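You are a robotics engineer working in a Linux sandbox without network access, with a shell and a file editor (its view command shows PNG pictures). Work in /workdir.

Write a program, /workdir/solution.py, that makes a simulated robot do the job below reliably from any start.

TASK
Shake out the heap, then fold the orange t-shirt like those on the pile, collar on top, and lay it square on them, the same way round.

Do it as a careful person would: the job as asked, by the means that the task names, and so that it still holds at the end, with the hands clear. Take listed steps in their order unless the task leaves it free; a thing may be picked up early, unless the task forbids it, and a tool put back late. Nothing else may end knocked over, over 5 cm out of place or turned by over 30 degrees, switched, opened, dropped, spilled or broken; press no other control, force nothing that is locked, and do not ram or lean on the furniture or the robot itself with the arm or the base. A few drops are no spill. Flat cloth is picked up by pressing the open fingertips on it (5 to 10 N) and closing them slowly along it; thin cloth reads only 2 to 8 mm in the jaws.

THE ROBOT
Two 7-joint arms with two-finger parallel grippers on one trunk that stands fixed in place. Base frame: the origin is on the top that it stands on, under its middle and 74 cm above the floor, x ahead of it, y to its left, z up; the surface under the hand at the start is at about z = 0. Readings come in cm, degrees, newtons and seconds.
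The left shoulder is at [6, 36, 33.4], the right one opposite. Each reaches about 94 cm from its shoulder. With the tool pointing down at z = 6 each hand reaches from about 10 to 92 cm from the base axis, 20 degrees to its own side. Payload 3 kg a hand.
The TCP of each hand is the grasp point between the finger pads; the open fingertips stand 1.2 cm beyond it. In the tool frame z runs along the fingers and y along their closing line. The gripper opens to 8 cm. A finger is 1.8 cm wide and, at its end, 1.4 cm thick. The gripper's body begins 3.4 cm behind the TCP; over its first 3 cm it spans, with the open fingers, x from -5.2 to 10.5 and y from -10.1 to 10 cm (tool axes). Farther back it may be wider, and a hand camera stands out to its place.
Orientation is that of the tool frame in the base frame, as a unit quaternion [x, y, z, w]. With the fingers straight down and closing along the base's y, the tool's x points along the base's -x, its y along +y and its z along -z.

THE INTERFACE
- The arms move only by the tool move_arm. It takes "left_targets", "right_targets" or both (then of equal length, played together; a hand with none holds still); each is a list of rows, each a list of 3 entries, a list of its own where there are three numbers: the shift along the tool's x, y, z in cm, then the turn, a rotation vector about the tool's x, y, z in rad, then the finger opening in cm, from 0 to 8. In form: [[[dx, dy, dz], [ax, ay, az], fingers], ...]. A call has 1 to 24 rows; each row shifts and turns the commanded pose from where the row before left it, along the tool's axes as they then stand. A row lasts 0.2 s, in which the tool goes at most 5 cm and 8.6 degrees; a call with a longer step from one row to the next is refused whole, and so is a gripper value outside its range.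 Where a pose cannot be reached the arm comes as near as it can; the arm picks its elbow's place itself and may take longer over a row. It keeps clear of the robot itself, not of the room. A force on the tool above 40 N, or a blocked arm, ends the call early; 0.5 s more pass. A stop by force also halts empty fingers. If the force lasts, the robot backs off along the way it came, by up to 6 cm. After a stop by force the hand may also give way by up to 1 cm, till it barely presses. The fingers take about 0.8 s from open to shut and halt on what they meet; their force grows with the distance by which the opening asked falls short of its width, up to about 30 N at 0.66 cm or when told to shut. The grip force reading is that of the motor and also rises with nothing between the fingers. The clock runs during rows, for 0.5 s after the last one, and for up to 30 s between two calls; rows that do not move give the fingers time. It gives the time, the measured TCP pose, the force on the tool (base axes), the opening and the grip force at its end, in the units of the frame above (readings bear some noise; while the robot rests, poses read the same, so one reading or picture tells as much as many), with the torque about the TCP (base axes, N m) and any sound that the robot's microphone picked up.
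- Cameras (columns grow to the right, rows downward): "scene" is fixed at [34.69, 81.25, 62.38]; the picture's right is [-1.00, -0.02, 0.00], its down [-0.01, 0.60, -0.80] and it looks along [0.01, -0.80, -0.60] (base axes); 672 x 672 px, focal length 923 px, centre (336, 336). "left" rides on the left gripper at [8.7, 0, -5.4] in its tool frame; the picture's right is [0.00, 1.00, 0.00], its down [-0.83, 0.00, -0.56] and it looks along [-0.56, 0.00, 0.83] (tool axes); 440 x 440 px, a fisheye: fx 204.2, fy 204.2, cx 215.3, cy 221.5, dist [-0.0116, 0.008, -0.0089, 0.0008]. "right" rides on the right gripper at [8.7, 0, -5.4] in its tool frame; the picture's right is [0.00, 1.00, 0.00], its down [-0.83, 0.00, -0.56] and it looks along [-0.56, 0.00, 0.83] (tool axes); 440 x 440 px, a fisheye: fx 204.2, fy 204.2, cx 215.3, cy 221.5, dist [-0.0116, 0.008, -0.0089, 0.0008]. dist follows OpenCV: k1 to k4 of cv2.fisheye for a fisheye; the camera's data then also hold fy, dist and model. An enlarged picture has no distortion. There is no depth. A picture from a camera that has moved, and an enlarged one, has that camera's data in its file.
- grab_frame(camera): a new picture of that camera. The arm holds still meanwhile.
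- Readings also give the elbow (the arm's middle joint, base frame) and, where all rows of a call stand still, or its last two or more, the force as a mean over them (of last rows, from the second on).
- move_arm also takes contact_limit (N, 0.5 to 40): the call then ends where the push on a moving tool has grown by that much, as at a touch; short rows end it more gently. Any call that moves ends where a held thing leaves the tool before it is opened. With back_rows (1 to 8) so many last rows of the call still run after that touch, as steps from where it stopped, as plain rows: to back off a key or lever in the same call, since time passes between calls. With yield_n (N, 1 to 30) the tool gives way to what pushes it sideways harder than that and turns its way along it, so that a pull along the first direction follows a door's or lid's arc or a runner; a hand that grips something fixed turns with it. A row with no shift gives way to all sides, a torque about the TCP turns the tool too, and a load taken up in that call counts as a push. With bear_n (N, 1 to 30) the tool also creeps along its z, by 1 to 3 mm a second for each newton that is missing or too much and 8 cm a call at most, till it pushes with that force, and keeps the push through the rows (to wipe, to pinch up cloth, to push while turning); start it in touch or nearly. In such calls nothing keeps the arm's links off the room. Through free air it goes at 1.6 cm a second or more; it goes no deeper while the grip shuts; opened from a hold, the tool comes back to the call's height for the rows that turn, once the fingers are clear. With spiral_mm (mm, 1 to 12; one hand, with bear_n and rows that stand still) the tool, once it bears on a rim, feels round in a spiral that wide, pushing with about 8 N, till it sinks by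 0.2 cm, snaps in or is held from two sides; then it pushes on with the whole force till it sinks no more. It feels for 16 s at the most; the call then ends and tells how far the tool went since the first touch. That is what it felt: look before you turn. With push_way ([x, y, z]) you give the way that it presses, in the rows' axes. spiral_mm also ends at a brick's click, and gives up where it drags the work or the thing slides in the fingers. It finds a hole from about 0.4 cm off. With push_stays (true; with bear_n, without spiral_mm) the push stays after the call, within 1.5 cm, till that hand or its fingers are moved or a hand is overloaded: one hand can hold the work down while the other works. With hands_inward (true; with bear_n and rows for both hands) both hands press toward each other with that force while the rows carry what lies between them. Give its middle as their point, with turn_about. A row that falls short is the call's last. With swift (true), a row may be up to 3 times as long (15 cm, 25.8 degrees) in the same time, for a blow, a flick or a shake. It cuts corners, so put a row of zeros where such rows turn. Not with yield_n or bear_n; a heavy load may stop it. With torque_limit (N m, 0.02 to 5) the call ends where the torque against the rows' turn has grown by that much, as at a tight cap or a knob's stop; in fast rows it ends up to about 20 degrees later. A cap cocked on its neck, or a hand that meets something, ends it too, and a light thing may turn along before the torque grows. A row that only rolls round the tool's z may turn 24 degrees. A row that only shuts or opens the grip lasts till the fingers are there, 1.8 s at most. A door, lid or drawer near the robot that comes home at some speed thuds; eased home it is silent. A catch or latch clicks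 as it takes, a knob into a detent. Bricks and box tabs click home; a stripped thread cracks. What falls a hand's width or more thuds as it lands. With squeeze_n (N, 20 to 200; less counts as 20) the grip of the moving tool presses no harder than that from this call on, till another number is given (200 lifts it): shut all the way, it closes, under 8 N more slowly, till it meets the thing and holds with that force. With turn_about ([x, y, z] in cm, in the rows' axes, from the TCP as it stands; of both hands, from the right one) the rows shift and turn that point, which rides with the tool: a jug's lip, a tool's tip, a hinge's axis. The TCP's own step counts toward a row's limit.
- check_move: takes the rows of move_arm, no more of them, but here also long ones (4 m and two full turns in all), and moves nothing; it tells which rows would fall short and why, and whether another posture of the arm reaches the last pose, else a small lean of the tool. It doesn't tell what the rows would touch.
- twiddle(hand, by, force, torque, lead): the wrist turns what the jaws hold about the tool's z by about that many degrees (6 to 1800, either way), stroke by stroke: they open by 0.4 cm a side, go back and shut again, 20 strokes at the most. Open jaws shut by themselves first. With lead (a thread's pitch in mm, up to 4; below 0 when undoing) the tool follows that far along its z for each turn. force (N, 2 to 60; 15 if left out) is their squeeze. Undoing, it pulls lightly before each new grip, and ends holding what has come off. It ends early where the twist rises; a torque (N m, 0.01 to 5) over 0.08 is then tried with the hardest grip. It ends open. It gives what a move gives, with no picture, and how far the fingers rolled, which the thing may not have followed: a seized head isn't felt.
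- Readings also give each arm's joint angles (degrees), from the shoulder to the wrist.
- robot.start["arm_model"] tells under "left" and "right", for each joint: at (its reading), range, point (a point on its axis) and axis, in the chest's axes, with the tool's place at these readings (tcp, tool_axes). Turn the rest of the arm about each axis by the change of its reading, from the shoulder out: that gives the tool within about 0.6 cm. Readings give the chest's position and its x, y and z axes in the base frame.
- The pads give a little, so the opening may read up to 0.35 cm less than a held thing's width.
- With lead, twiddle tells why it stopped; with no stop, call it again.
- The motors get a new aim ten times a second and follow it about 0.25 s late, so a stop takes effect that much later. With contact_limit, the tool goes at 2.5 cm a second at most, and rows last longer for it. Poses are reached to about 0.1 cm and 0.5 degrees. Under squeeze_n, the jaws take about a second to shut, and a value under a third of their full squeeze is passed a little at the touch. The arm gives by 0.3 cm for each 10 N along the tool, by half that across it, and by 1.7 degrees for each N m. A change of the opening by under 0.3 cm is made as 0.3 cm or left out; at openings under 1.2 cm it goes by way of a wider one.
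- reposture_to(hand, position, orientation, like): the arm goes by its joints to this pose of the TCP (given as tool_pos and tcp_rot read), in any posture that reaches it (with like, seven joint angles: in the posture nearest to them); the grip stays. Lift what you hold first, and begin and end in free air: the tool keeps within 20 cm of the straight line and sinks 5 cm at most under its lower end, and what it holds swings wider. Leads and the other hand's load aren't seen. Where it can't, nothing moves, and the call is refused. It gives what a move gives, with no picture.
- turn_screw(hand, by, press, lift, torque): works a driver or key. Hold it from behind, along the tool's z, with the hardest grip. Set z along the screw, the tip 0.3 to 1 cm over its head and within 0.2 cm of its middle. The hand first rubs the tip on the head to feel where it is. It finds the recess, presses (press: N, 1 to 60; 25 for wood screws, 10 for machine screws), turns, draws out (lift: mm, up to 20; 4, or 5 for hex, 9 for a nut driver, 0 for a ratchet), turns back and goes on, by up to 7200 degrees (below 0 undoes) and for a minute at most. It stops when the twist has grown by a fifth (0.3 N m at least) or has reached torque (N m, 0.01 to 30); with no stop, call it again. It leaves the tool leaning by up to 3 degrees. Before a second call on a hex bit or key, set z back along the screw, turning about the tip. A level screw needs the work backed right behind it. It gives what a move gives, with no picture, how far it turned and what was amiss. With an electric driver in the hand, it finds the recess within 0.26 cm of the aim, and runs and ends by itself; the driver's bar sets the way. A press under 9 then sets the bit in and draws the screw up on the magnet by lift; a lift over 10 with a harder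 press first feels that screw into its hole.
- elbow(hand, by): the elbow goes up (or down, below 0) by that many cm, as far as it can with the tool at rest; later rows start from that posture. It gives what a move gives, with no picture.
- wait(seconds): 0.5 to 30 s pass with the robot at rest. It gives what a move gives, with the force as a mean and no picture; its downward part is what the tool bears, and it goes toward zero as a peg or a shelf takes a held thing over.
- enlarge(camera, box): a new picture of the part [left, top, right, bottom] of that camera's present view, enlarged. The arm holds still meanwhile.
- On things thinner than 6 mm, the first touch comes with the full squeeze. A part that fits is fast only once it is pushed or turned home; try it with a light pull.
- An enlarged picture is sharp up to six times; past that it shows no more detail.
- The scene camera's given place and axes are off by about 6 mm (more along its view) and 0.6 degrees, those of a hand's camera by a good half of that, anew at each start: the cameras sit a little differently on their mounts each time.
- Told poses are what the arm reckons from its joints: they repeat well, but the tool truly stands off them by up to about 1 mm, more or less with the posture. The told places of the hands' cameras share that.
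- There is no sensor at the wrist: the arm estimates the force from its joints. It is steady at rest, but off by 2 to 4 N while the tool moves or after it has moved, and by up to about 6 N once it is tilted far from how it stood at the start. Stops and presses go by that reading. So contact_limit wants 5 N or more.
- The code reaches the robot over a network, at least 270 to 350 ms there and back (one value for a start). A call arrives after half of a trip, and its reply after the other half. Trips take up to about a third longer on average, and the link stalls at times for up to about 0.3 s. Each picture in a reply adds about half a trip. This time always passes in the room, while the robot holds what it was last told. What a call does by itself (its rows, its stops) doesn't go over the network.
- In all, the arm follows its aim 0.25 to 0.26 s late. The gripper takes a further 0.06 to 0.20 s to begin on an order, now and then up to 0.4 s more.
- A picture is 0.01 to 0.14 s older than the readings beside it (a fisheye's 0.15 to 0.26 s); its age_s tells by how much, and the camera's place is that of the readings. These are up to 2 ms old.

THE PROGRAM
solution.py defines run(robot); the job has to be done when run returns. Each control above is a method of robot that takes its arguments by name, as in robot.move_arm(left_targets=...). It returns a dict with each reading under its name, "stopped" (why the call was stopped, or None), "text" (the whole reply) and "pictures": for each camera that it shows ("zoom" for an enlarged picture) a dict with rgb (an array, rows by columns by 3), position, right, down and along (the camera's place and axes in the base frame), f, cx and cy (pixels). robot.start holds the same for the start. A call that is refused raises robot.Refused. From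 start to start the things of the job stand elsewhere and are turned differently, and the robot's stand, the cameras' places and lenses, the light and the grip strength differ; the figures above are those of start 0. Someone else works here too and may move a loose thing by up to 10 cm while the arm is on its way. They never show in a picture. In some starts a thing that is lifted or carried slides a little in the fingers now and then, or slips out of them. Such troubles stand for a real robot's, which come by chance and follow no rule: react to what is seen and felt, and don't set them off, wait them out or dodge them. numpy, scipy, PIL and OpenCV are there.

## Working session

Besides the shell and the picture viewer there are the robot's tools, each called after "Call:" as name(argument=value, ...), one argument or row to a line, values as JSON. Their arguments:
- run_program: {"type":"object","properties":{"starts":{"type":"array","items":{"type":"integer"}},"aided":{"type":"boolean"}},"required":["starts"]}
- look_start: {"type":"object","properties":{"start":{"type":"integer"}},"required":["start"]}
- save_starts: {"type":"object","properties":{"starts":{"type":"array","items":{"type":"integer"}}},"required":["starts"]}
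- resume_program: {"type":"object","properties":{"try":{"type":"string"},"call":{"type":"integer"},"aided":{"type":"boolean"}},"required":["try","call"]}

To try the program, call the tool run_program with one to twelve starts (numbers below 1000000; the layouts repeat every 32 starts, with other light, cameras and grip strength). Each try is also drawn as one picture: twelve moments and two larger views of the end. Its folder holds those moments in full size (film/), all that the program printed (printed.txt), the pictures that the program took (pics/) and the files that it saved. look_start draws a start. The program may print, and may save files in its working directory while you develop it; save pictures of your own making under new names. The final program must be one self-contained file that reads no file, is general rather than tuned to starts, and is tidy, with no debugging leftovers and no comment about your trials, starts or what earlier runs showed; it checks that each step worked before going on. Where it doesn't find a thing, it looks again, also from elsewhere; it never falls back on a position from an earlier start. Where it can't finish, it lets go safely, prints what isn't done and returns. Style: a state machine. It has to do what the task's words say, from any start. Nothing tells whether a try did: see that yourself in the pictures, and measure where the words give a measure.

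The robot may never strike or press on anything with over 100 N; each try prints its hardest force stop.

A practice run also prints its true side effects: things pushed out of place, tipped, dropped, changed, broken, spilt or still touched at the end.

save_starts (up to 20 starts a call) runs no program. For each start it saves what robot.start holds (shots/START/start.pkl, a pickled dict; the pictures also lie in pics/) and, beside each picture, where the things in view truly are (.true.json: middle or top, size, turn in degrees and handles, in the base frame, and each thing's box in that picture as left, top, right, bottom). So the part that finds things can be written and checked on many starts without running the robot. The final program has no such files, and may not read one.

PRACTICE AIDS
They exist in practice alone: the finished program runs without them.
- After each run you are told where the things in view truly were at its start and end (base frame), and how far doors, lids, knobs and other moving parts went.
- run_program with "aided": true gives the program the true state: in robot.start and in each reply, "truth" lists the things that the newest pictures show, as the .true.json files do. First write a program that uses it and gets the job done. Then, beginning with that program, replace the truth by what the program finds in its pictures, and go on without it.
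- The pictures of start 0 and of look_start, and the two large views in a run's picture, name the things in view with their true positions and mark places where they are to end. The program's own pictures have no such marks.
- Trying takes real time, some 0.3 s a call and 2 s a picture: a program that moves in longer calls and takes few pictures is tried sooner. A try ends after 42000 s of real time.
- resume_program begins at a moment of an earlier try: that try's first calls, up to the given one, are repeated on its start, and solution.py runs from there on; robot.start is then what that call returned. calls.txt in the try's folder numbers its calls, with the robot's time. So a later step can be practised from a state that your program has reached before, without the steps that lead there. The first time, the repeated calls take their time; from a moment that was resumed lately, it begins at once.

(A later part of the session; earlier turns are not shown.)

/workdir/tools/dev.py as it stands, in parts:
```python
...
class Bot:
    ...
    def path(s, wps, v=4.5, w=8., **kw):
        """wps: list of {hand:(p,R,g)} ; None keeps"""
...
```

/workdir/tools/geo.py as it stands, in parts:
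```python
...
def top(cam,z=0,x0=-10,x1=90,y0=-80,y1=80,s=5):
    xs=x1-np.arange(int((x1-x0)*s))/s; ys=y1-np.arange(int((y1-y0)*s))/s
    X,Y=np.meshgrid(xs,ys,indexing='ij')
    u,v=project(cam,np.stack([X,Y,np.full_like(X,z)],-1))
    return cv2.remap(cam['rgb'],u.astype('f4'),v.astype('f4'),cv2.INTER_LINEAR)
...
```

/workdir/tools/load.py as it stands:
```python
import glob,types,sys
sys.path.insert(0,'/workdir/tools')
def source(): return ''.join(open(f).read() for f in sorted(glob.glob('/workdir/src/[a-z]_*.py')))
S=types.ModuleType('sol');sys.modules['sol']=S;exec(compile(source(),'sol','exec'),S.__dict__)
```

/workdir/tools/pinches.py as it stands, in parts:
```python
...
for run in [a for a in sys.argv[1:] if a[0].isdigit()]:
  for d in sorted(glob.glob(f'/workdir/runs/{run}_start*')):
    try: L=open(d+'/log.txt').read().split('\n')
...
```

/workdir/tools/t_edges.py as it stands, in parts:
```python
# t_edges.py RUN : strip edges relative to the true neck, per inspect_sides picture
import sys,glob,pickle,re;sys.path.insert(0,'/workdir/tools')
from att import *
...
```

View /workdir/viz/a.png

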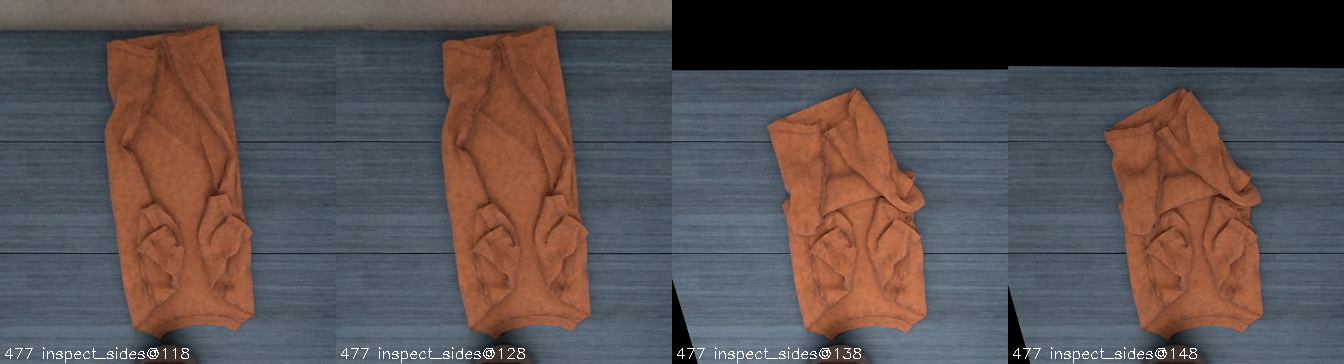

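```bash
cd /workdir; sed -n '108,112p;138,142p' runs/028_start477/log.txt | cut -c1-260; grep -n '^1[34][0-9] ' runs/028_start477/log.txt | sed -n '8,14p' | cut -c1-260; cat tools/raw.py | head -30; for s in 448 450 451 452 455 457 458 460 462 467 470 477; do python3 - <<E
from PIL import Image; import numpy as np,glob
f=sorted(glob.glob('/workdir/runs/028_start$s/film/*'))[-1]; print($s, np.array(Image.open(f)).std().round(1), end='; ')
E
done
```

```text
133 draw_in move_arm t=314.8 n=6 L(24.8,6.0,3.3) g0.36 F(0.4,1.6,0.2) J(34,16,20,155,51,21,-31) R(26.5,-8.5,3.2) g0.15 F(1.1,-1.0,0.4) J(12,19,31,155,69,28,11)  
134 draw_in move_arm t=317.0 n=7 L(25.9,6.5,6.0) g2.97 F(-0.5,3.5,-1.3) J(34,10,18,156,46,26,-27) R(27.6,-9.8,5.6) g3.0 F(-0.5,-0.5,-1.2) J(10,12,30,157,64,33,14)  
135 draw_in move_arm t=318.4 n=2 L(25.9,6.5,12.0) g2.97 F(-0.1,2.2,0.3) J(34,-2,18,158,40,36,-20) R(27.6,-9.8,11.6) g3.0 F(0.3,-0.2,-0.9) J(10,-2,30,160,59,44,23)  
136 inspect_sides move_arm t=321.5 n=10 L(34.0,-1.5,38.0) g7.95 F(1.5,2.7,-0.4) J(25,-13,23,124,13,75,44) R(36.0,-30.7,38.0) g8.01 F(-0.5,-0.4,0.1) J(1,-40,7,146,5,83,5)  
139 fold_hem move_arm t=327.8 n=19 L(35.4,7.8,12.9) g5.85 F(-0.6,1.7,0.9) J(42,1,-3,154,69,32,-101) R(38.4,-3.2,13.0) g7.71 F(0.4,0.2,-0.1) J(14,7,32,148,77,17,51)  
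112:139 fold_hem move_arm t=327.8 n=19 L(35.4,7.8,12.9) g5.85 F(-0.6,1.7,0.9) J(42,1,-3,154,69,32,-101) R(38.4,-3.2,13.0) g7.71 F(0.4,0.2,-0.1) J(14,7,32,148,77,17,51)  
113:140 fold_hem move_arm t=330.1 n=7 L(35.3,8.4,3.2) g5.85 F(0.4,1.9,-0.2) J(45,20,3,147,98,12,-126) R(38.6,-5.0,3.6) g7.71 F(0.0,0.3,-0.9) J(13,26,28,140,108,16,9)  
114:141 fold_hem move_arm t=331.6 n=3 L(35.3,8.3,2.5) g5.85 F(-1.5,2.4,-0.1) J(46,22,3,146,100,12,-128) R(38.6,-4.5,2.8) g7.71 F(0.2,0.0,1.0) J(14,27,28,139,110,16,7)  
115:142 fold_hem move_arm t=334.2 n=8 L(32.8,7.3,1.8) g0.42 F(-0.1,1.2,3.2) J(48,22,4,145,108,12,-134) R(35.3,-4.4,2.3) g0.0 F(0.2,-0.2,0.0) J(16,27,27,141,119,17,0)  
116:143 recover move_arm t=335.3 n=1 L(32.8,7.4,2.7) g0.42 F(-0.9,1.2,-0.4) J(48,20,5,147,106,11,-131) R(35.3,-4.5,3.3) g0.0 F(0.4,0.6,0.2) J(16,25,28,142,118,17,3)  
117:144 recover move_arm t=342.6 n=7 L(32.9,8.3,5.5) g3.03 F(-0.2,1.6,0.0) J(46,14,6,152,96,11,-121) R(35.2,-6.2,5.7) g3.0 F(0.4,0.7,-1.0) J(12,18,31,147,111,18,10)  
118:145 recover move_arm t=344.8 n=3 L(32.8,8.3,11.5) g3.03 F(0.1,2.2,-0.4) J(44,0,1,158,56,26,-86) R(35.4,-6.2,11.7) g3.0 F(0.3,0.6,0.4) J(8,5,32,152,78,31,46)  
# raw.py RUNDIR [idx...] : raw pictures of a run side by side -> viz/a.png
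import sys,pickle,glob,numpy as np,cv2
d=sorted(glob.glob('/workdir/runs/*'))[-1] if sys.argv[1]=='-' else '/workdir/runs/'+sys.argv[1]
try: P=pickle.load(open(d+'/pics.pkl','rb'))
except Exception: P=[]
opt=dict(a.split('=') for a in sys.argv[2:] if '=' in a)
idx=[int(a) for a in sys.argv[2:] if '=' not in a] or range(len(P))
n=int(opt.get('px',440)); per=int(opt.get('per',4)); ims=[]
for i in idx:
    p=P[i]
    if 'cam' in opt and p['cam'] not in opt['cam'].split(','): continue
    im=cv2.resize(p['rgb'],(n,n),interpolation=cv2.INTER_AREA if n<len(p['rgb']) else cv2.INTER_CUBIC)
    cv2.putText(im,f"{i} {p['cam']} {p['tag']}@{p['call']}",(3,n-6),0,0.5,(255,255,0),1); ims.append(im)
while len(ims)%per and len(ims)>per: ims.append(0*ims[0])
out=np.vstack([np.hstack(ims[i:i+per]) for i in range(0,len(ims),per)])
cv2.imwrite('/workdir/viz/a.png',out[...,::-1]);print(out.shape)
448 61.6; 450 58.6; 451 75.3; 452 57.7; 455 69.8; 457 55.2; 458 69.7; 460 69.3; 462 52.8; 467 57.1; 470 51.4; 477 67.4; 
```

```bash
cd /workdir; cat > tools/near.py <<'E'
# near.py RUN [starts] k=0,2 : close-ups centred on the shirt's neck (truth) -> viz/a.png
import sys,glob,pickle,numpy as np,cv2
sys.path.insert(0,'/workdir/tools')
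from geo import *
run=sys.argv[1]; starts=[int(a) for a in sys.argv[2:] if a.isdigit()]
opt=dict(a.split('=') for a in sys.argv[2:] if '=' in a)
s=float(opt.get('s',10)); per=int(opt.get('per',4)); L=float(opt.get('L',26)); W=float(opt.get('W',25)); ims=[]
for d in sorted(glob.glob(f'/workdir/runs/{run}_start*')):
    st=int(d.split('start')[1])
    if starts and st not in starts: continue
    P=[p for p in pickle.load(open(d+'/pics.pkl','rb')) if p['zoom'] and p['tag']==opt.get('tag','inspect_sides')]
    for k in map(int,opt.get('k','0').split(',')):
        if k>=len(P) or not P: continue
        p=P[k]; t=[t for t in p['truth'] if t['name'].startswith('orange')][0]; n=t['neck']
        im=top(p,float(opt.get('z',0.8)),round(n[0])-2,round(n[0])-2+L,round(n[1])-W,round(n[1])+W,s)
        g=cv2.GaussianBlur(im.astype('f4'),(0,0),s*0.8); im=np.clip(im+0.8*(im-g),0,255).astype('u1')
        cv2.putText(im,f"{st}@{p['call']} top {t['top_z']}",(3,im.shape[0]-6),0,0.5,(255,255,255),1); ims.append(im)
while len(ims)%per: ims.append(0*ims[0])
out=np.vstack([np.hstack(ims[i:i+per]) for i in range(0,len(ims),per)])
cv2.imwrite('/workdir/viz/a.png',out[...,::-1]);print(out.shape)
E
python3 tools/near.py 028 448 450 451 452 455 458 460 462 467 470 k=2 s=15 W=12 per=5
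```

```text
(780, 1800, 3)
```

View /workdir/viz/a.png

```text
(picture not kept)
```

```bash
cd /workdir; for d in runs/028_start* runs/027_start*; do echo "${d#runs/} $(grep -E '^   open' $d/notes.txt | awk '{printf "%s/%s ", $2,$4}')"; done; python3 - <<'E'
import pickle
P=pickle.load(open('/workdir/runs/028_start455/pics.pkl','rb'))
print([t for t in P[-1]['truth']][0])
for p in P:
    if p['zoom']:
        t=[t for t in p['truth'] if t['name'].startswith('orange')][0]; print(p['tag'],p['call'],{k:v for k,v in t.items() if k in('middle','center','centre','top_z','size')})
E
sed -n '36,45p' runs/028_start477/log.txt | cut -c1-220; grep ' spread_out' runs/028_start455/log.txt | cut -c1-220
```

```text
028_start448 0.21/10.6 0.21/10.6 0.34/4.5 0.54/3.9 0.92/3.9 0.73/3.9 0.48/4.0 0.23/5.6 0.24/9.1 0.22/9.5 
028_start450 0.21/10.6 0.21/10.6 0.35/4.8 0.67/3.6 0.94/3.4 0.72/3.6 0.5/4.8 0.29/4.4 0.29/8.0 
028_start451 0.21/10.6 0.21/10.6 0.31/6.8 0.59/4.4 0.94/3.2 0.71/3.7 0.47/5.0 0.22/4.8 0.23/8.8 
028_start452 0.2/10.6 0.2/10.6 0.33/4.7 0.59/4.2 0.64/4.3 0.92/3.2 0.7/3.5 0.51/4.6 0.26/6.5 0.26/9.0 
028_start455 0.21/10.6 0.21/10.6 0.3/6.3 0.59/4.4 0.96/3.0 0.72/3.0 0.5/3.9 0.26/4.6 0.28/8.1 
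028_start457 0.21/10.6 0.21/10.6 0.38/4.4 0.71/3.1 0.92/3.7 0.72/3.6 0.51/4.0 0.4/4.6 0.26/6.3 0.29/9.3 
028_start458 0.2/10.6 0.2/10.6 0.4/3.8 0.68/4.3 0.96/2.1 0.74/3.7 0.5/3.7 0.46/3.7 0.25/5.6 0.25/8.2 
028_start460 0.21/10.6 0.21/10.6 0.37/4.9 0.7/3.1 0.93/2.9 0.73/3.4 0.49/4.4 0.24/6.3 0.2/9.4 
028_start462 0.21/10.6 0.21/10.6 0.31/4.9 0.68/3.4 0.95/3.0 0.72/3.9 0.52/4.4 0.27/4.6 0.27/9.1 
028_start467 0.21/10.6 0.21/10.6 0.32/5.8 0.49/4.3 0.89/3.0 0.68/3.4 0.52/4.0 0.28/6.3 0.28/8.1 
028_start470 0.21/10.6 0.21/10.6 0.32/5.1 0.71/4.2 0.91/3.2 0.72/3.4 0.49/4.6 0.25/5.5 0.24/8.6 
028_start477 0.21/10.6 0.21/10.6 0.36/5.2 0.51/5.1 0.87/5.0 0.91/2.9 0.79/3.3 0.7/3.4 0.58/3.3 0.5/4.0 0.5/4.0 0.5/4.0 0.38/4.5 0.38/4.5 0.38/4.6 
027_start416 0.21/10.6 0.21/10.6 0.35/5.1 0.67/3.6 0.86/3.0 0.71/3.8 0.49/4.7 0.49/4.6 0.49/4.6 0.26/5.6 0.3/8.2 
027_start417 0.21/10.6 0.21/10.6 0.34/5.5 0.67/3.6 0.91/2.6 0.71/3.5 0.47/5.1 0.22/5.9 0.21/6.1 0.25/9.6 
027_start419 0.21/10.6 0.21/10.6 0.32/4.6 0.67/3.7 0.71/2.5 0.86/3.5 0.66/4.9 0.42/4.9 0.24/6.6 0.23/9.1 
027_start420 0.2/10.6 0.2/10.6 0.38/4.9 0.71/2.5 0.28/4.9 0.28/4.9 0.28/4.9 
027_start424 0.21/10.6 0.21/10.6 0.36/5.2 0.7/2.8 0.89/2.9 0.66/3.9 0.49/5.0 0.25/7.8 0.25/9.3 
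027_start425 0.21/10.6 0.21/10.6 0.39/3.9 0.69/3.4 0.83/3.5 0.77/3.8 0.68/4.2 0.61/4.2 0.47/4.5 0.34/6.3 
027_start426 0.2/10.6 0.2/10.6 0.34/4.6 0.6/4.4 0.69/5.0 0.89/2.5 0.66/3.8 0.46/4.7 0.45/4.7 0.25/6.4 0.28/10.1 
027_start428 0.21/10.6 0.21/10.6 0.35/5.5 0.69/3.2 0.97/2.3 0.7/3.4 0.45/5.0 0.24/4.5 0.23/4.7 0.21/9.4 
027_start433 0.21/10.6 0.21/10.6 0.31/6.6 0.49/4.4 0.95/2.5 0.68/3.3 0.44/4.0 0.22/5.0 0.22/4.7 0.22/9.1 
027_start435 0.21/10.6 0.21/10.6 0.38/4.7 0.7/3.0 0.8/4.0 0.66/4.8 0.43/4.4 0.24/6.2 0.25/9.0 
027_start437 0.21/10.6 0.21/10.6 0.36/5.0 0.69/3.3 0.38/4.7 0.54/3.5 
027_start445 0.21/10.6 0.21/10.6 0.33/6.4 0.52/4.2 0.65/5.2 0.82/3.4 0.74/5.8 0.63/5.8 0.52/5.8 0.41/5.8 0.41/5.6 0.41/5.4 0.38/5.1 0.38/5.1 0.34/6.2 0.34/6.2 0.3/7.0 
{'name': 'orange t-shirt', 'centre': [40.4, -33.5, 5.7], 'corners': [[50.3, -43.9, 5.3], [53.8, -27.4, 4.6], [34.1, -22.9, 6.5], [29.5, -39.6, 6.1]], 'top_z': 8.1, 'own_corners': [[49.4, -30.5, 4.4], [46.6, -41.7, 4.6], [43.2, -33.4, 4.7], [42.3, -38.5, 6.4]], 'lies_open': 0.28, 'neck': [52.7, -36.4, 4.3]}
inspect 8 {'centre': [44.8, 46.2, 3.2], 'top_z': 10.6}
inspect 21 {'centre': [36.9, 9.0, 1.9], 'top_z': 6.3}
inspect 33 {'centre': [34.2, 1.0, 1.2], 'top_z': 4.4}
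inspect_sides 48 {'centre': [31.0, 4.9, 0.4], 'top_z': 3.0}
inspect_sides 62 {'centre': [31.0, 2.0, 0.6], 'top_z': 3.0}
inspect_sides 72 {'centre': [31.1, 5.1, 0.8], 'top_z': 3.9}
inspect_packet 84 {'centre': [23.2, 5.1, 1.3], 'top_z': 4.6}
check 96 {'centre': [40.4, -33.5, 5.7], 'top_z': 8.1}
45 spread_out move_arm t=116.0 n=3 L(44.1,12.7,11.3) g3.06 F(1.9,-0.7,-1.2) J(41,8,-8,147,-56,28,85) R(43.9,-12.9,11.2) g2.94 F(0.1,0.1,0.0) J(-22,12,49,149,-61,24,83)  
46 inspect_sides move_arm t=119.1 n=9 L(34.0,0.0,38.0) g8.01 F(1.1,1.9,-1.6) J(48,-16,2,128,5,71,49) R(35.9,-28.9,38.0) g8.01 F(-0.6,0.2,-0.1) J(-15,-47,22,149,17,81,-4)  
47 inspect_sides elbow t=120.5 n=0 L(34.0,0.0,38.0) g8.01 F(1.5,1.8,-1.5) J(48,-16,2,128,5,71,49) R(36.0,-29.0,38.0) g8.01 F(-0.7,0.3,-0.7) J(-6,-44,15,149,11,80,2)  
50 spread_out elbow t=124.0 n=0 L(34.0,0.0,38.0) g8.01 F(1.5,1.8,-1.5) J(48,-16,2,128,5,71,49) R(36.0,-29.0,38.0) g8.01 F(-1.0,-1.1,-0.4) J(4,-43,7,149,6,79,8)  
51 spread_out move_arm t=126.8 n=9 L(45.9,15.6,13.1) g3.51 F(2.5,-0.6,1.4) J(30,5,0,149,-88,30,107) R(42.8,-14.3,13.1) g3.51 F(0.8,0.0,0.2) J(3,3,27,152,-18,26,52)  
52 spread_out move_arm t=129.1 n=6 L(44.9,15.3,3.0) g3.51 F(2.0,-0.2,0.9) J(-8,27,31,142,-108,27,118) R(42.9,-14.4,2.2) g3.51 F(-0.1,0.0,0.9) J(3,25,20,146,-40,13,65)  
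53 spread_out move_arm t=130.6 n=3 L(45.1,15.3,2.3) g3.51 F(1.1,-0.8,1.8) J(-8,28,31,141,-110,28,119) R(42.9,-14.4,1.6) g3.51 F(0.4,-0.2,0.6) J(4,26,18,146,-41,12,66)  
54 spread_out move_arm t=133.1 n=8 L(45.5,13.8,1.9) g0.27 F(2.1,-0.1,-0.1) J(-8,30,33,140,-108,30,118) R(43.0,-12.9,1.6) g0.24 F(-0.7,-0.5,1.8) J(6,27,19,144,-41,13,67)  
55 spread_out move_arm t=137.9 n=13 L(29.0,13.9,50.4) g0.27 F(0.4,1.3,-0.6) J(-2,-51,28,130,21,96,19) R(29.2,-13.8,50.5) g0.24 F(0.1,0.9,-0.7) J(9,-46,22,130,16,94,25)  
56 spread_out move_arm t=141.1 n=8 L(28.9,13.8,50.6) g0.27 F(0.3,1.4,-0.8) J(-2,-51,27,130,21,97,19) R(29.0,-14.0,50.5) g0.24 F(0.0,1.0,0.5) J(10,-47,21,131,15,94,26)  
34 spread_out move_arm t=82.2 n=9 L(45.8,18.0,13.0) g3.5 F(-0.6,1.0,0.4) J(11,4,13,150,-1,26,36) R(51.5,-10.4,13.0) g3.5 F(1.3,0.0,1.3) J(13,15,16,133,-8,32,24)  
35 spread_out move_arm t=84.8 n=5 L(45.9,18.2,2.4) g3.5 F(-1.3,0.3,0.1) J(13,23,9,144,-6,18,37) R(51.9,-10.5,2.4) g3.5 F(1.6,-0.1,1.4) J(14,32,13,127,-11,26,25)  
36 spread_out move_arm t=86.2 n=3 L(46.0,18.2,1.7) g3.5 F(-1.7,0.7,2.3) J(13,25,8,144,-6,17,38) R(51.8,-10.5,1.9) g3.5 F(1.0,-0.6,1.1) J(14,32,13,127,-11,26,25)  
37 spread_out move_arm t=88.6 n=8 L(46.2,16.7,1.6) g0.42 F(-2.2,1.9,2.1) J(15,25,9,142,-6,18,39) R(51.5,-8.9,1.5) g0.36 F(0.3,-1.6,3.5) J(16,34,13,126,-11,26,26)  
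38 spread_out move_arm t=92.4 n=13 L(28.9,18.1,52.4) g0.42 F(1.7,0.9,-0.9) J(21,-48,10,131,8,96,28) R(28.9,-8.3,52.4) g0.36 F(1.1,-1.0,0.0) J(22,-37,19,123,11,92,38)  
39 spread_out move_arm t=94.8 n=8 L(29.1,18.0,52.6) g0.42 F(-0.2,1.0,-0.9) J(21,-47,10,130,7,96,28) R(29.1,-8.4,52.5) g0.36 F(-0.6,-1.3,0.4) J(22,-37,19,123,11,93,38)  
40 spread_out move_arm t=98.2 n=12 L(7.0,18.0,41.5) g0.41 F(-0.3,-0.1,0.3) J(33,-75,30,150,19,113,45) R(7.0,-8.3,41.5) g0.36 F(1.9,-0.1,0.9) J(37,-58,21,150,40,99,49)  
41 spread_out move_arm t=100.8 n=9 L(52.4,18.0,2.6) g0.41 F(-1.5,0.3,0.3) J(-1,31,20,130,-28,31,42) R(52.3,-8.2,2.4) g0.36 F(0.3,-0.7,2.2) J(10,34,19,124,-17,29,41)  
42 spread_out move_arm t=103.4 n=7 L(52.6,17.8,5.5) g3.01 F(-1.0,-0.1,0.2) J(-2,27,22,131,-24,34,40) R(52.5,-8.2,5.4) g3.01 F(1.7,-0.9,0.4) J(8,30,21,124,-15,32,40)  
43 spread_out move_arm t=104.7 n=2 L(52.6,17.8,11.6) g3.01 F(-1.1,0.6,-0.4) J(-6,18,27,132,-17,39,34) R(52.6,-8.3,11.4) g3.01 F(0.4,-0.8,1.1) J(6,23,24,126,-10,39,37)  
```

```bash
cd /workdir; cat tools/mock.py; cat tools/mockall.sh; for s in 460 451 470 448; do grep ' stack ' runs/028_start$s/log.txt | sed -n '5,7p' | cut -c1-200; done
```

```text
from load import S;from data import *;from layouts import WALL
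import numpy as np,cv2,sys,time
from scipy.spatial.transform import Rotation as Rot
np.set_printoptions(precision=1,suppress=True,linewidth=200)
D=survey()
LEFT={**{i:55 for i in range(32)},4:60,8:60,10:60,21:60,7:65,14:65,18:65,30:65,16:70}
HALF=[(0,.8),(3,.55),(5,0),(6,.7),(13.5,4.3),(23.5,10.5),(19.5,18.3),(15.6,17)]
def flat(L,l=None,r=None):
    side=lambda w:[(v,u) for u,v in HALF]+[(L,15.6)] if w is None else [(v,u) for u,v in HALF[:4]]+[(2.2,w),(L,w)]
    return np.array(side(l)+[(v,-u) for v,u in side(r)[::-1]])
PULL=True
class Mock:
    class Refused(Exception): pass
    def __init__(m,s):
        m.start=start(s);m.s=s;m.r={k:v for k,v in m.start.items() if k not in('pictures','arm_model')};m.rows=0;m.calls=0;m.log=[]
        m.tc={h:S.PlanView(m.start['pictures'][h],0,(22,48,-10,50)).table_colour for h in S.HANDS}
        v=S.PlanView(D[s][1],4,(10,WALL[s]-1,LEFT[s]-132,0),m.tc['right']);m.pile=v.blobs(v.teal(),200)[0].outline
        v=S.PlanView(D[s][1],8,(10,WALL[s]-1,LEFT[s]-132,0),m.tc['right']);m.pot=v.blobs(v.orange(),50)[0].outline
        t=thing(D[s][0],'orange');t0=thing(D[0][3],'orange');v=S.PlanView(D[0][3],.6,(20,64,10,54),S.PlanView(start(0)['pictures']['left'],0,(22,48,-10,50)).table_colour)
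        o=v.blobs(v.orange(),100)[0].outline-t0['centre'][:2];a=np.radians(S.bearing(np.subtract(t['neck'],t['centre']))-S.bearing(np.subtract(t0['neck'],t0['centre'])))
        m.shirt=o@np.array([[np.cos(a),np.sin(a)],[-np.sin(a),np.cos(a)]])+t['centre'][:2];m.z=.6;m.print=False
    def move_arm(m,left_targets=None,right_targets=None,**k):
        if m.job.trail: m.trail=list(m.job.trail)
        m.calls+=1;m.rows+=len(left_targets or right_targets);r=dict(m.r);f=3 if k.get('swift') else 1
        for h,rows in(('left',left_targets),('right',right_targets)):
            if not rows: continue
            assert len(rows)<=24
            p=np.array(r[h+'_tool_pos']);R=Rot.from_quat(r[h+'_tcp_rot'])
            for d,a,g in rows:
                assert np.linalg.norm(d)<=5*f and np.degrees(np.linalg.norm(a))<=8.6*f and 0<=g<=8,(d,a,g)
                p=p+R.apply(d);R=R*Rot.from_rotvec(a)
                if g>.65 and r[h+'_finger_gap']<.65: m.rel[h]=p.copy();m.log.append((m.job.state,'rel',h,p,R))
                r[h+'_finger_gap']=max(g,.6)
            if 'bear_n' in k and g>0: m.log.append((m.job.state,'pin',h,p,R))
            r[h+'_tool_pos']=p.tolist();r[h+'_tcp_rot']=R.as_quat().tolist();r[h+'_elbow']=[0,0,99]
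        r['stopped']=None;m.r=r
        if m.rel: m.script();m.rel={}
        return r
    rel={}
    def script(m):
        st=m.job.state;c=np.mean(list(m.rel.values()),0)[:2]
        if st=='hang': m.shirt=c+np.array([(0,-2),(6,15),(6,32),(0,44),(-4,36),(-7,20)])
        if st=='shake_open':
            x=m.trail[-3]['left'].place[0]-1;L=min(31,x-c[0]+4);m.N=c[0];m.shirt=np.array([x-L,c[1]])+np.array([(0,23),(3,22),(7,15.6),(L,15.6),(L,-15.6),(7,-15.6),(3,-22),(0,-23)])
        if st=='spread_out':
            x=m.trail[4]['left'].place[0];tip=max(x,c[0]-39.8);m.L=min(43,WALL[m.s]-.6-tip);m.o=np.array([tip,c[1]+.5]);m.shirt=m.o+flat(m.L)*[1,1];m.print=False;m.w={};m.T=x
        if st=='draw_in':
            P=[p for s_,k,h,p,R in m.log if s_==st and k=='pin'][-2:];d=np.mean(P,0)[0]-c[0];m.L-=d-.7;m.crew+=' draw%.0f@%.0f'%(d,np.mean(P,0)[0]-m.o[0]);m.shirt=m.o+flat(m.L,8.6,8.6)
        if st=='fold_hem': m.crew+=' g%.1f %s'%(np.mean([p[0] for s_,k,h,p,R in m.log if s_==st and k=='pin'][-2:])-m.o[0],'END' if abs(m.log[-1][4].as_matrix()[0,1])>.85 else 'side');m.shirt=m.o+flat(22.2,9,9)
        if st=='fold_side': m.w[m.job.side]=8.7;m.crew=getattr(m,'crew','')+' '+''.join(h[0] for h in sorted(m.rel,key=lambda h:m.rel[h][0]));m.shirt=m.o+flat(m.L,m.w.get('left'),m.w.get('right'))
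        if st=='stack': m.shirt=m.pile;m.z=5.7;m.print=True
    def elbow(m,**k): return m.r
    def reposture_to(m,**k): return m.r
    def wait(m,**k): return m.r
    def render(m,h):
        cam=m.job.arms.camera(h);u,v=np.meshgrid(np.arange(440.),np.arange(440.));x=(u-cam['cx'])/cam['f'];y=(v-cam['cy'])/cam['fy'];d=np.hypot(x,y)+1e-9;th=d*(1+.0116*d*d)
        ray=(np.sin(th)*x/d)[...,None]*cam['right']+(np.sin(th)*y/d)[...,None]*cam['down']+np.cos(th)[...,None]*cam['along']
        hit=lambda z:cam['position'][:2]+ray[...,:2]*((z-cam['position'][2])/np.minimum(ray[...,2],-1e-3))[...,None]
        P=hit(0);im=np.ones((440,440,3));im[(P[...,0]>WALL[m.s])|(P[...,1]>LEFT[m.s])|(P[...,1]<LEFT[m.s]-133)]=(1.52,1.23,1)
        for poly,z,c in((m.pile,4,(1.1,1.33,1.15)),(m.pot,8,(1.3,.65,.4)),(m.shirt,m.z,(1.9,.95,.55))):
            T=cv2.fillPoly(np.zeros((1000,2000),'u1'),[((poly+[0,100])[:,::-1]*10).round().astype('i4')],1);Q=hit(z)
            im[cv2.remap(T,((Q[...,1]+100)*10).astype('f4'),(Q[...,0]*10).astype('f4'),0)>0]=c
        if m.print: im[np.linalg.norm(hit(m.z)-m.job.room.pile.place(-2.7,0),axis=-1)<2]=(2,1.8,.5)
        return dict(cam,rgb=np.clip(im*m.tc[h],0,255).astype('u1'))
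    def grab_frame(m,camera): m.calls+=1;return {'pictures':{camera:m.render(camera)}}
    def enlarge(m,camera,box): m.calls+=1;return {'pictures':{'zoom':m.render(camera)}}
def go(s,verbose=False):
    m=Mock(s);t=time.process_time();m.job=job=S.Job(m);trail=[]
    for n in ('survey', 'inspect', 'hang', 'shake_open', 'spread_out', 'inspect_sides', 'fold_side', 'draw_in', 'fold_hem', 'inspect_packet', 'stack', 'check', 'recover', 'give_up'):
        if not hasattr(job,n): continue
        def w(n=n,f=getattr(job,n)):
            job.state=n;trail.append(n[:6])
            if n=='recover' or len(trail)>26: raise KeyError
            return f()
        setattr(job,n,w)
    try: job.run()
    except KeyError: pass
    print(s,'wall',WALL[s],trail[-2:],len(trail),'N %.0f T %.1f top %.0f,%.0f L %.0f'%(getattr(m,'N',0),getattr(m,'T',0),*getattr(m,'o',(0,0)),getattr(m,'L',0)),getattr(m,'crew',''),'rows',m.rows,'calls',m.calls,'cpu %.0f'%(time.process_time()-t),'|',*['%s.%s.%s(%d,%d)'%(st[-4:],k,h[0],*l) for st,k,h,p,R in m.log for z in[-R.as_matrix()[:,2]] for l in[np.round(S.unit(z[:2])*np.degrees(np.arccos(min(z[2],1))))] if np.linalg.norm(l)>22 and k=='pin'])
    if verbose:
        for st,k,h,p,R in m.log: M=R.as_matrix();print('   ',st,k,h,p,'cam dir',M[:2,0],'lean',S.unit(-M[:2,2])*np.degrees(np.arccos(min(-M[2,2],1))))
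if __name__=='__main__':
    ss=[int(a) for a in sys.argv[1:]] or range(32)
    for s in ss: go(s,len(ss)==1)
cd /workdir/tools; (OMP_NUM_THREADS=1 python3 mock.py $(seq 0 15) > /tmp/m1.txt 2>&1 &  OMP_NUM_THREADS=1 python3 mock.py $(seq 16 31) > /tmp/m2.txt 2>&1; wait); cat /tmp/m1.txt /tmp/m2.txt | grep -v "^The shirt lies" | cut -c1-${1:-330}
88 stack move_arm t=205.1 n=24 L(54.4,-39.2,28.1) g0.78 F(3.1,-2.5,-0.6) J(55,53,4,64,-4,16,-23) R(56.2,-51.7,28.3) g0.96 F(-0.7,2.3,-0.4) J(-14,8,-11,115,23,74,48)  
89 stack move_arm t=208.3 n=11 L(38.5,-41.4,7.3) g0.81 F(1.6,-1.5,2.6) J(63,63,5,70,-3,16,-14) R(40.4,-54.2,7.4) g0.99 F(2.3,3.3,2.3) J(-22,12,-11,148,44,39,9)  
90 stack move_arm t=211.0 n=7 L(38.0,-39.9,9.8) g3.51 F(1.2,-1.0,0.9) J(64,57,4,78,-1,14,-16) R(40.1,-55.5,10.1) g3.54 F(1.0,0.2,-2.3) J(-22,8,-14,148,39,42,12)  
92 stack move_arm t=231.1 n=23 L(61.7,-31.9,27.2) g0.8 F(-3.1,-1.1,-0.2) J(55,51,-6,66,34,22,-75) R(59.5,-44.6,27.2) g0.78 F(-1.2,2.6,2.3) J(-4,5,-12,123,31,59,67)  
93 stack move_arm t=234.5 n=12 L(46.1,-28.9,7.4) g0.8 F(0.2,-1.4,2.4) J(58,51,-2,85,39,30,-75) R(43.5,-41.4,7.5) g0.8 F(1.7,2.0,5.4) J(-4,9,-8,153,58,32,35)  
94 stack move_arm t=236.7 n=7 L(43.4,-27.0,10.1) g3.55 F(-0.2,-0.8,-0.4) J(59,43,-0,95,39,28,-76) R(40.2,-42.1,10.1) g3.54 F(0.4,2.6,1.7) J(-6,0,-10,160,52,33,39)  
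90 stack move_arm t=213.6 n=23 L(63.4,-31.6,29.0) g0.74 F(0.9,-0.4,1.3) J(43,51,10,66,5,17,-40) R(65.6,-44.3,28.9) g0.7 F(-0.5,0.5,-1.9) J(-2,9,-12,117,38,52,44)  
91 stack move_arm t=217.0 n=12 L(46.6,-34.4,7.5) g0.74 F(1.0,-0.7,3.6) J(54,58,7,76,7,22,-31) R(48.4,-47.0,7.3) g0.7 F(2.7,-0.4,0.2) J(-7,17,-12,140,45,41,24)  
92 stack move_arm t=219.2 n=7 L(43.2,-33.5,10.0) g3.51 F(-1.0,-1.3,0.3) J(56,51,7,86,7,19,-28) R(45.4,-48.7,10.0) g3.53 F(0.2,0.0,-4.3) J(-8,10,-15,145,40,43,25)  
92 stack move_arm t=216.5 n=21 L(44.4,-27.1,27.1) g0.76 F(0.6,0.5,-1.3) J(67,28,-10,95,18,39,-32) R(47.4,-39.4,27.5) g0.73 F(0.5,-1.1,-2.3) J(-2,-11,-13,140,27,67,49)  
93 stack move_arm t=219.8 n=12 L(25.8,-31.0,7.4) g0.76 F(1.3,-0.6,2.5) J(71,42,2,99,26,29,-27) R(28.4,-43.4,7.4) g0.73 F(1.3,-0.9,0.2) J(-9,4,-21,163,31,50,20)  
94 stack move_arm t=227.8 n=7 L(26.2,-30.2,10.1) g3.54 F(-0.3,0.1,-0.6) J(70,38,2,101,26,32,-27) R(29.2,-45.2,9.7) g3.54 F(2.3,-0.9,-0.7) J(-11,0,-22,161,25,54,24)  
```

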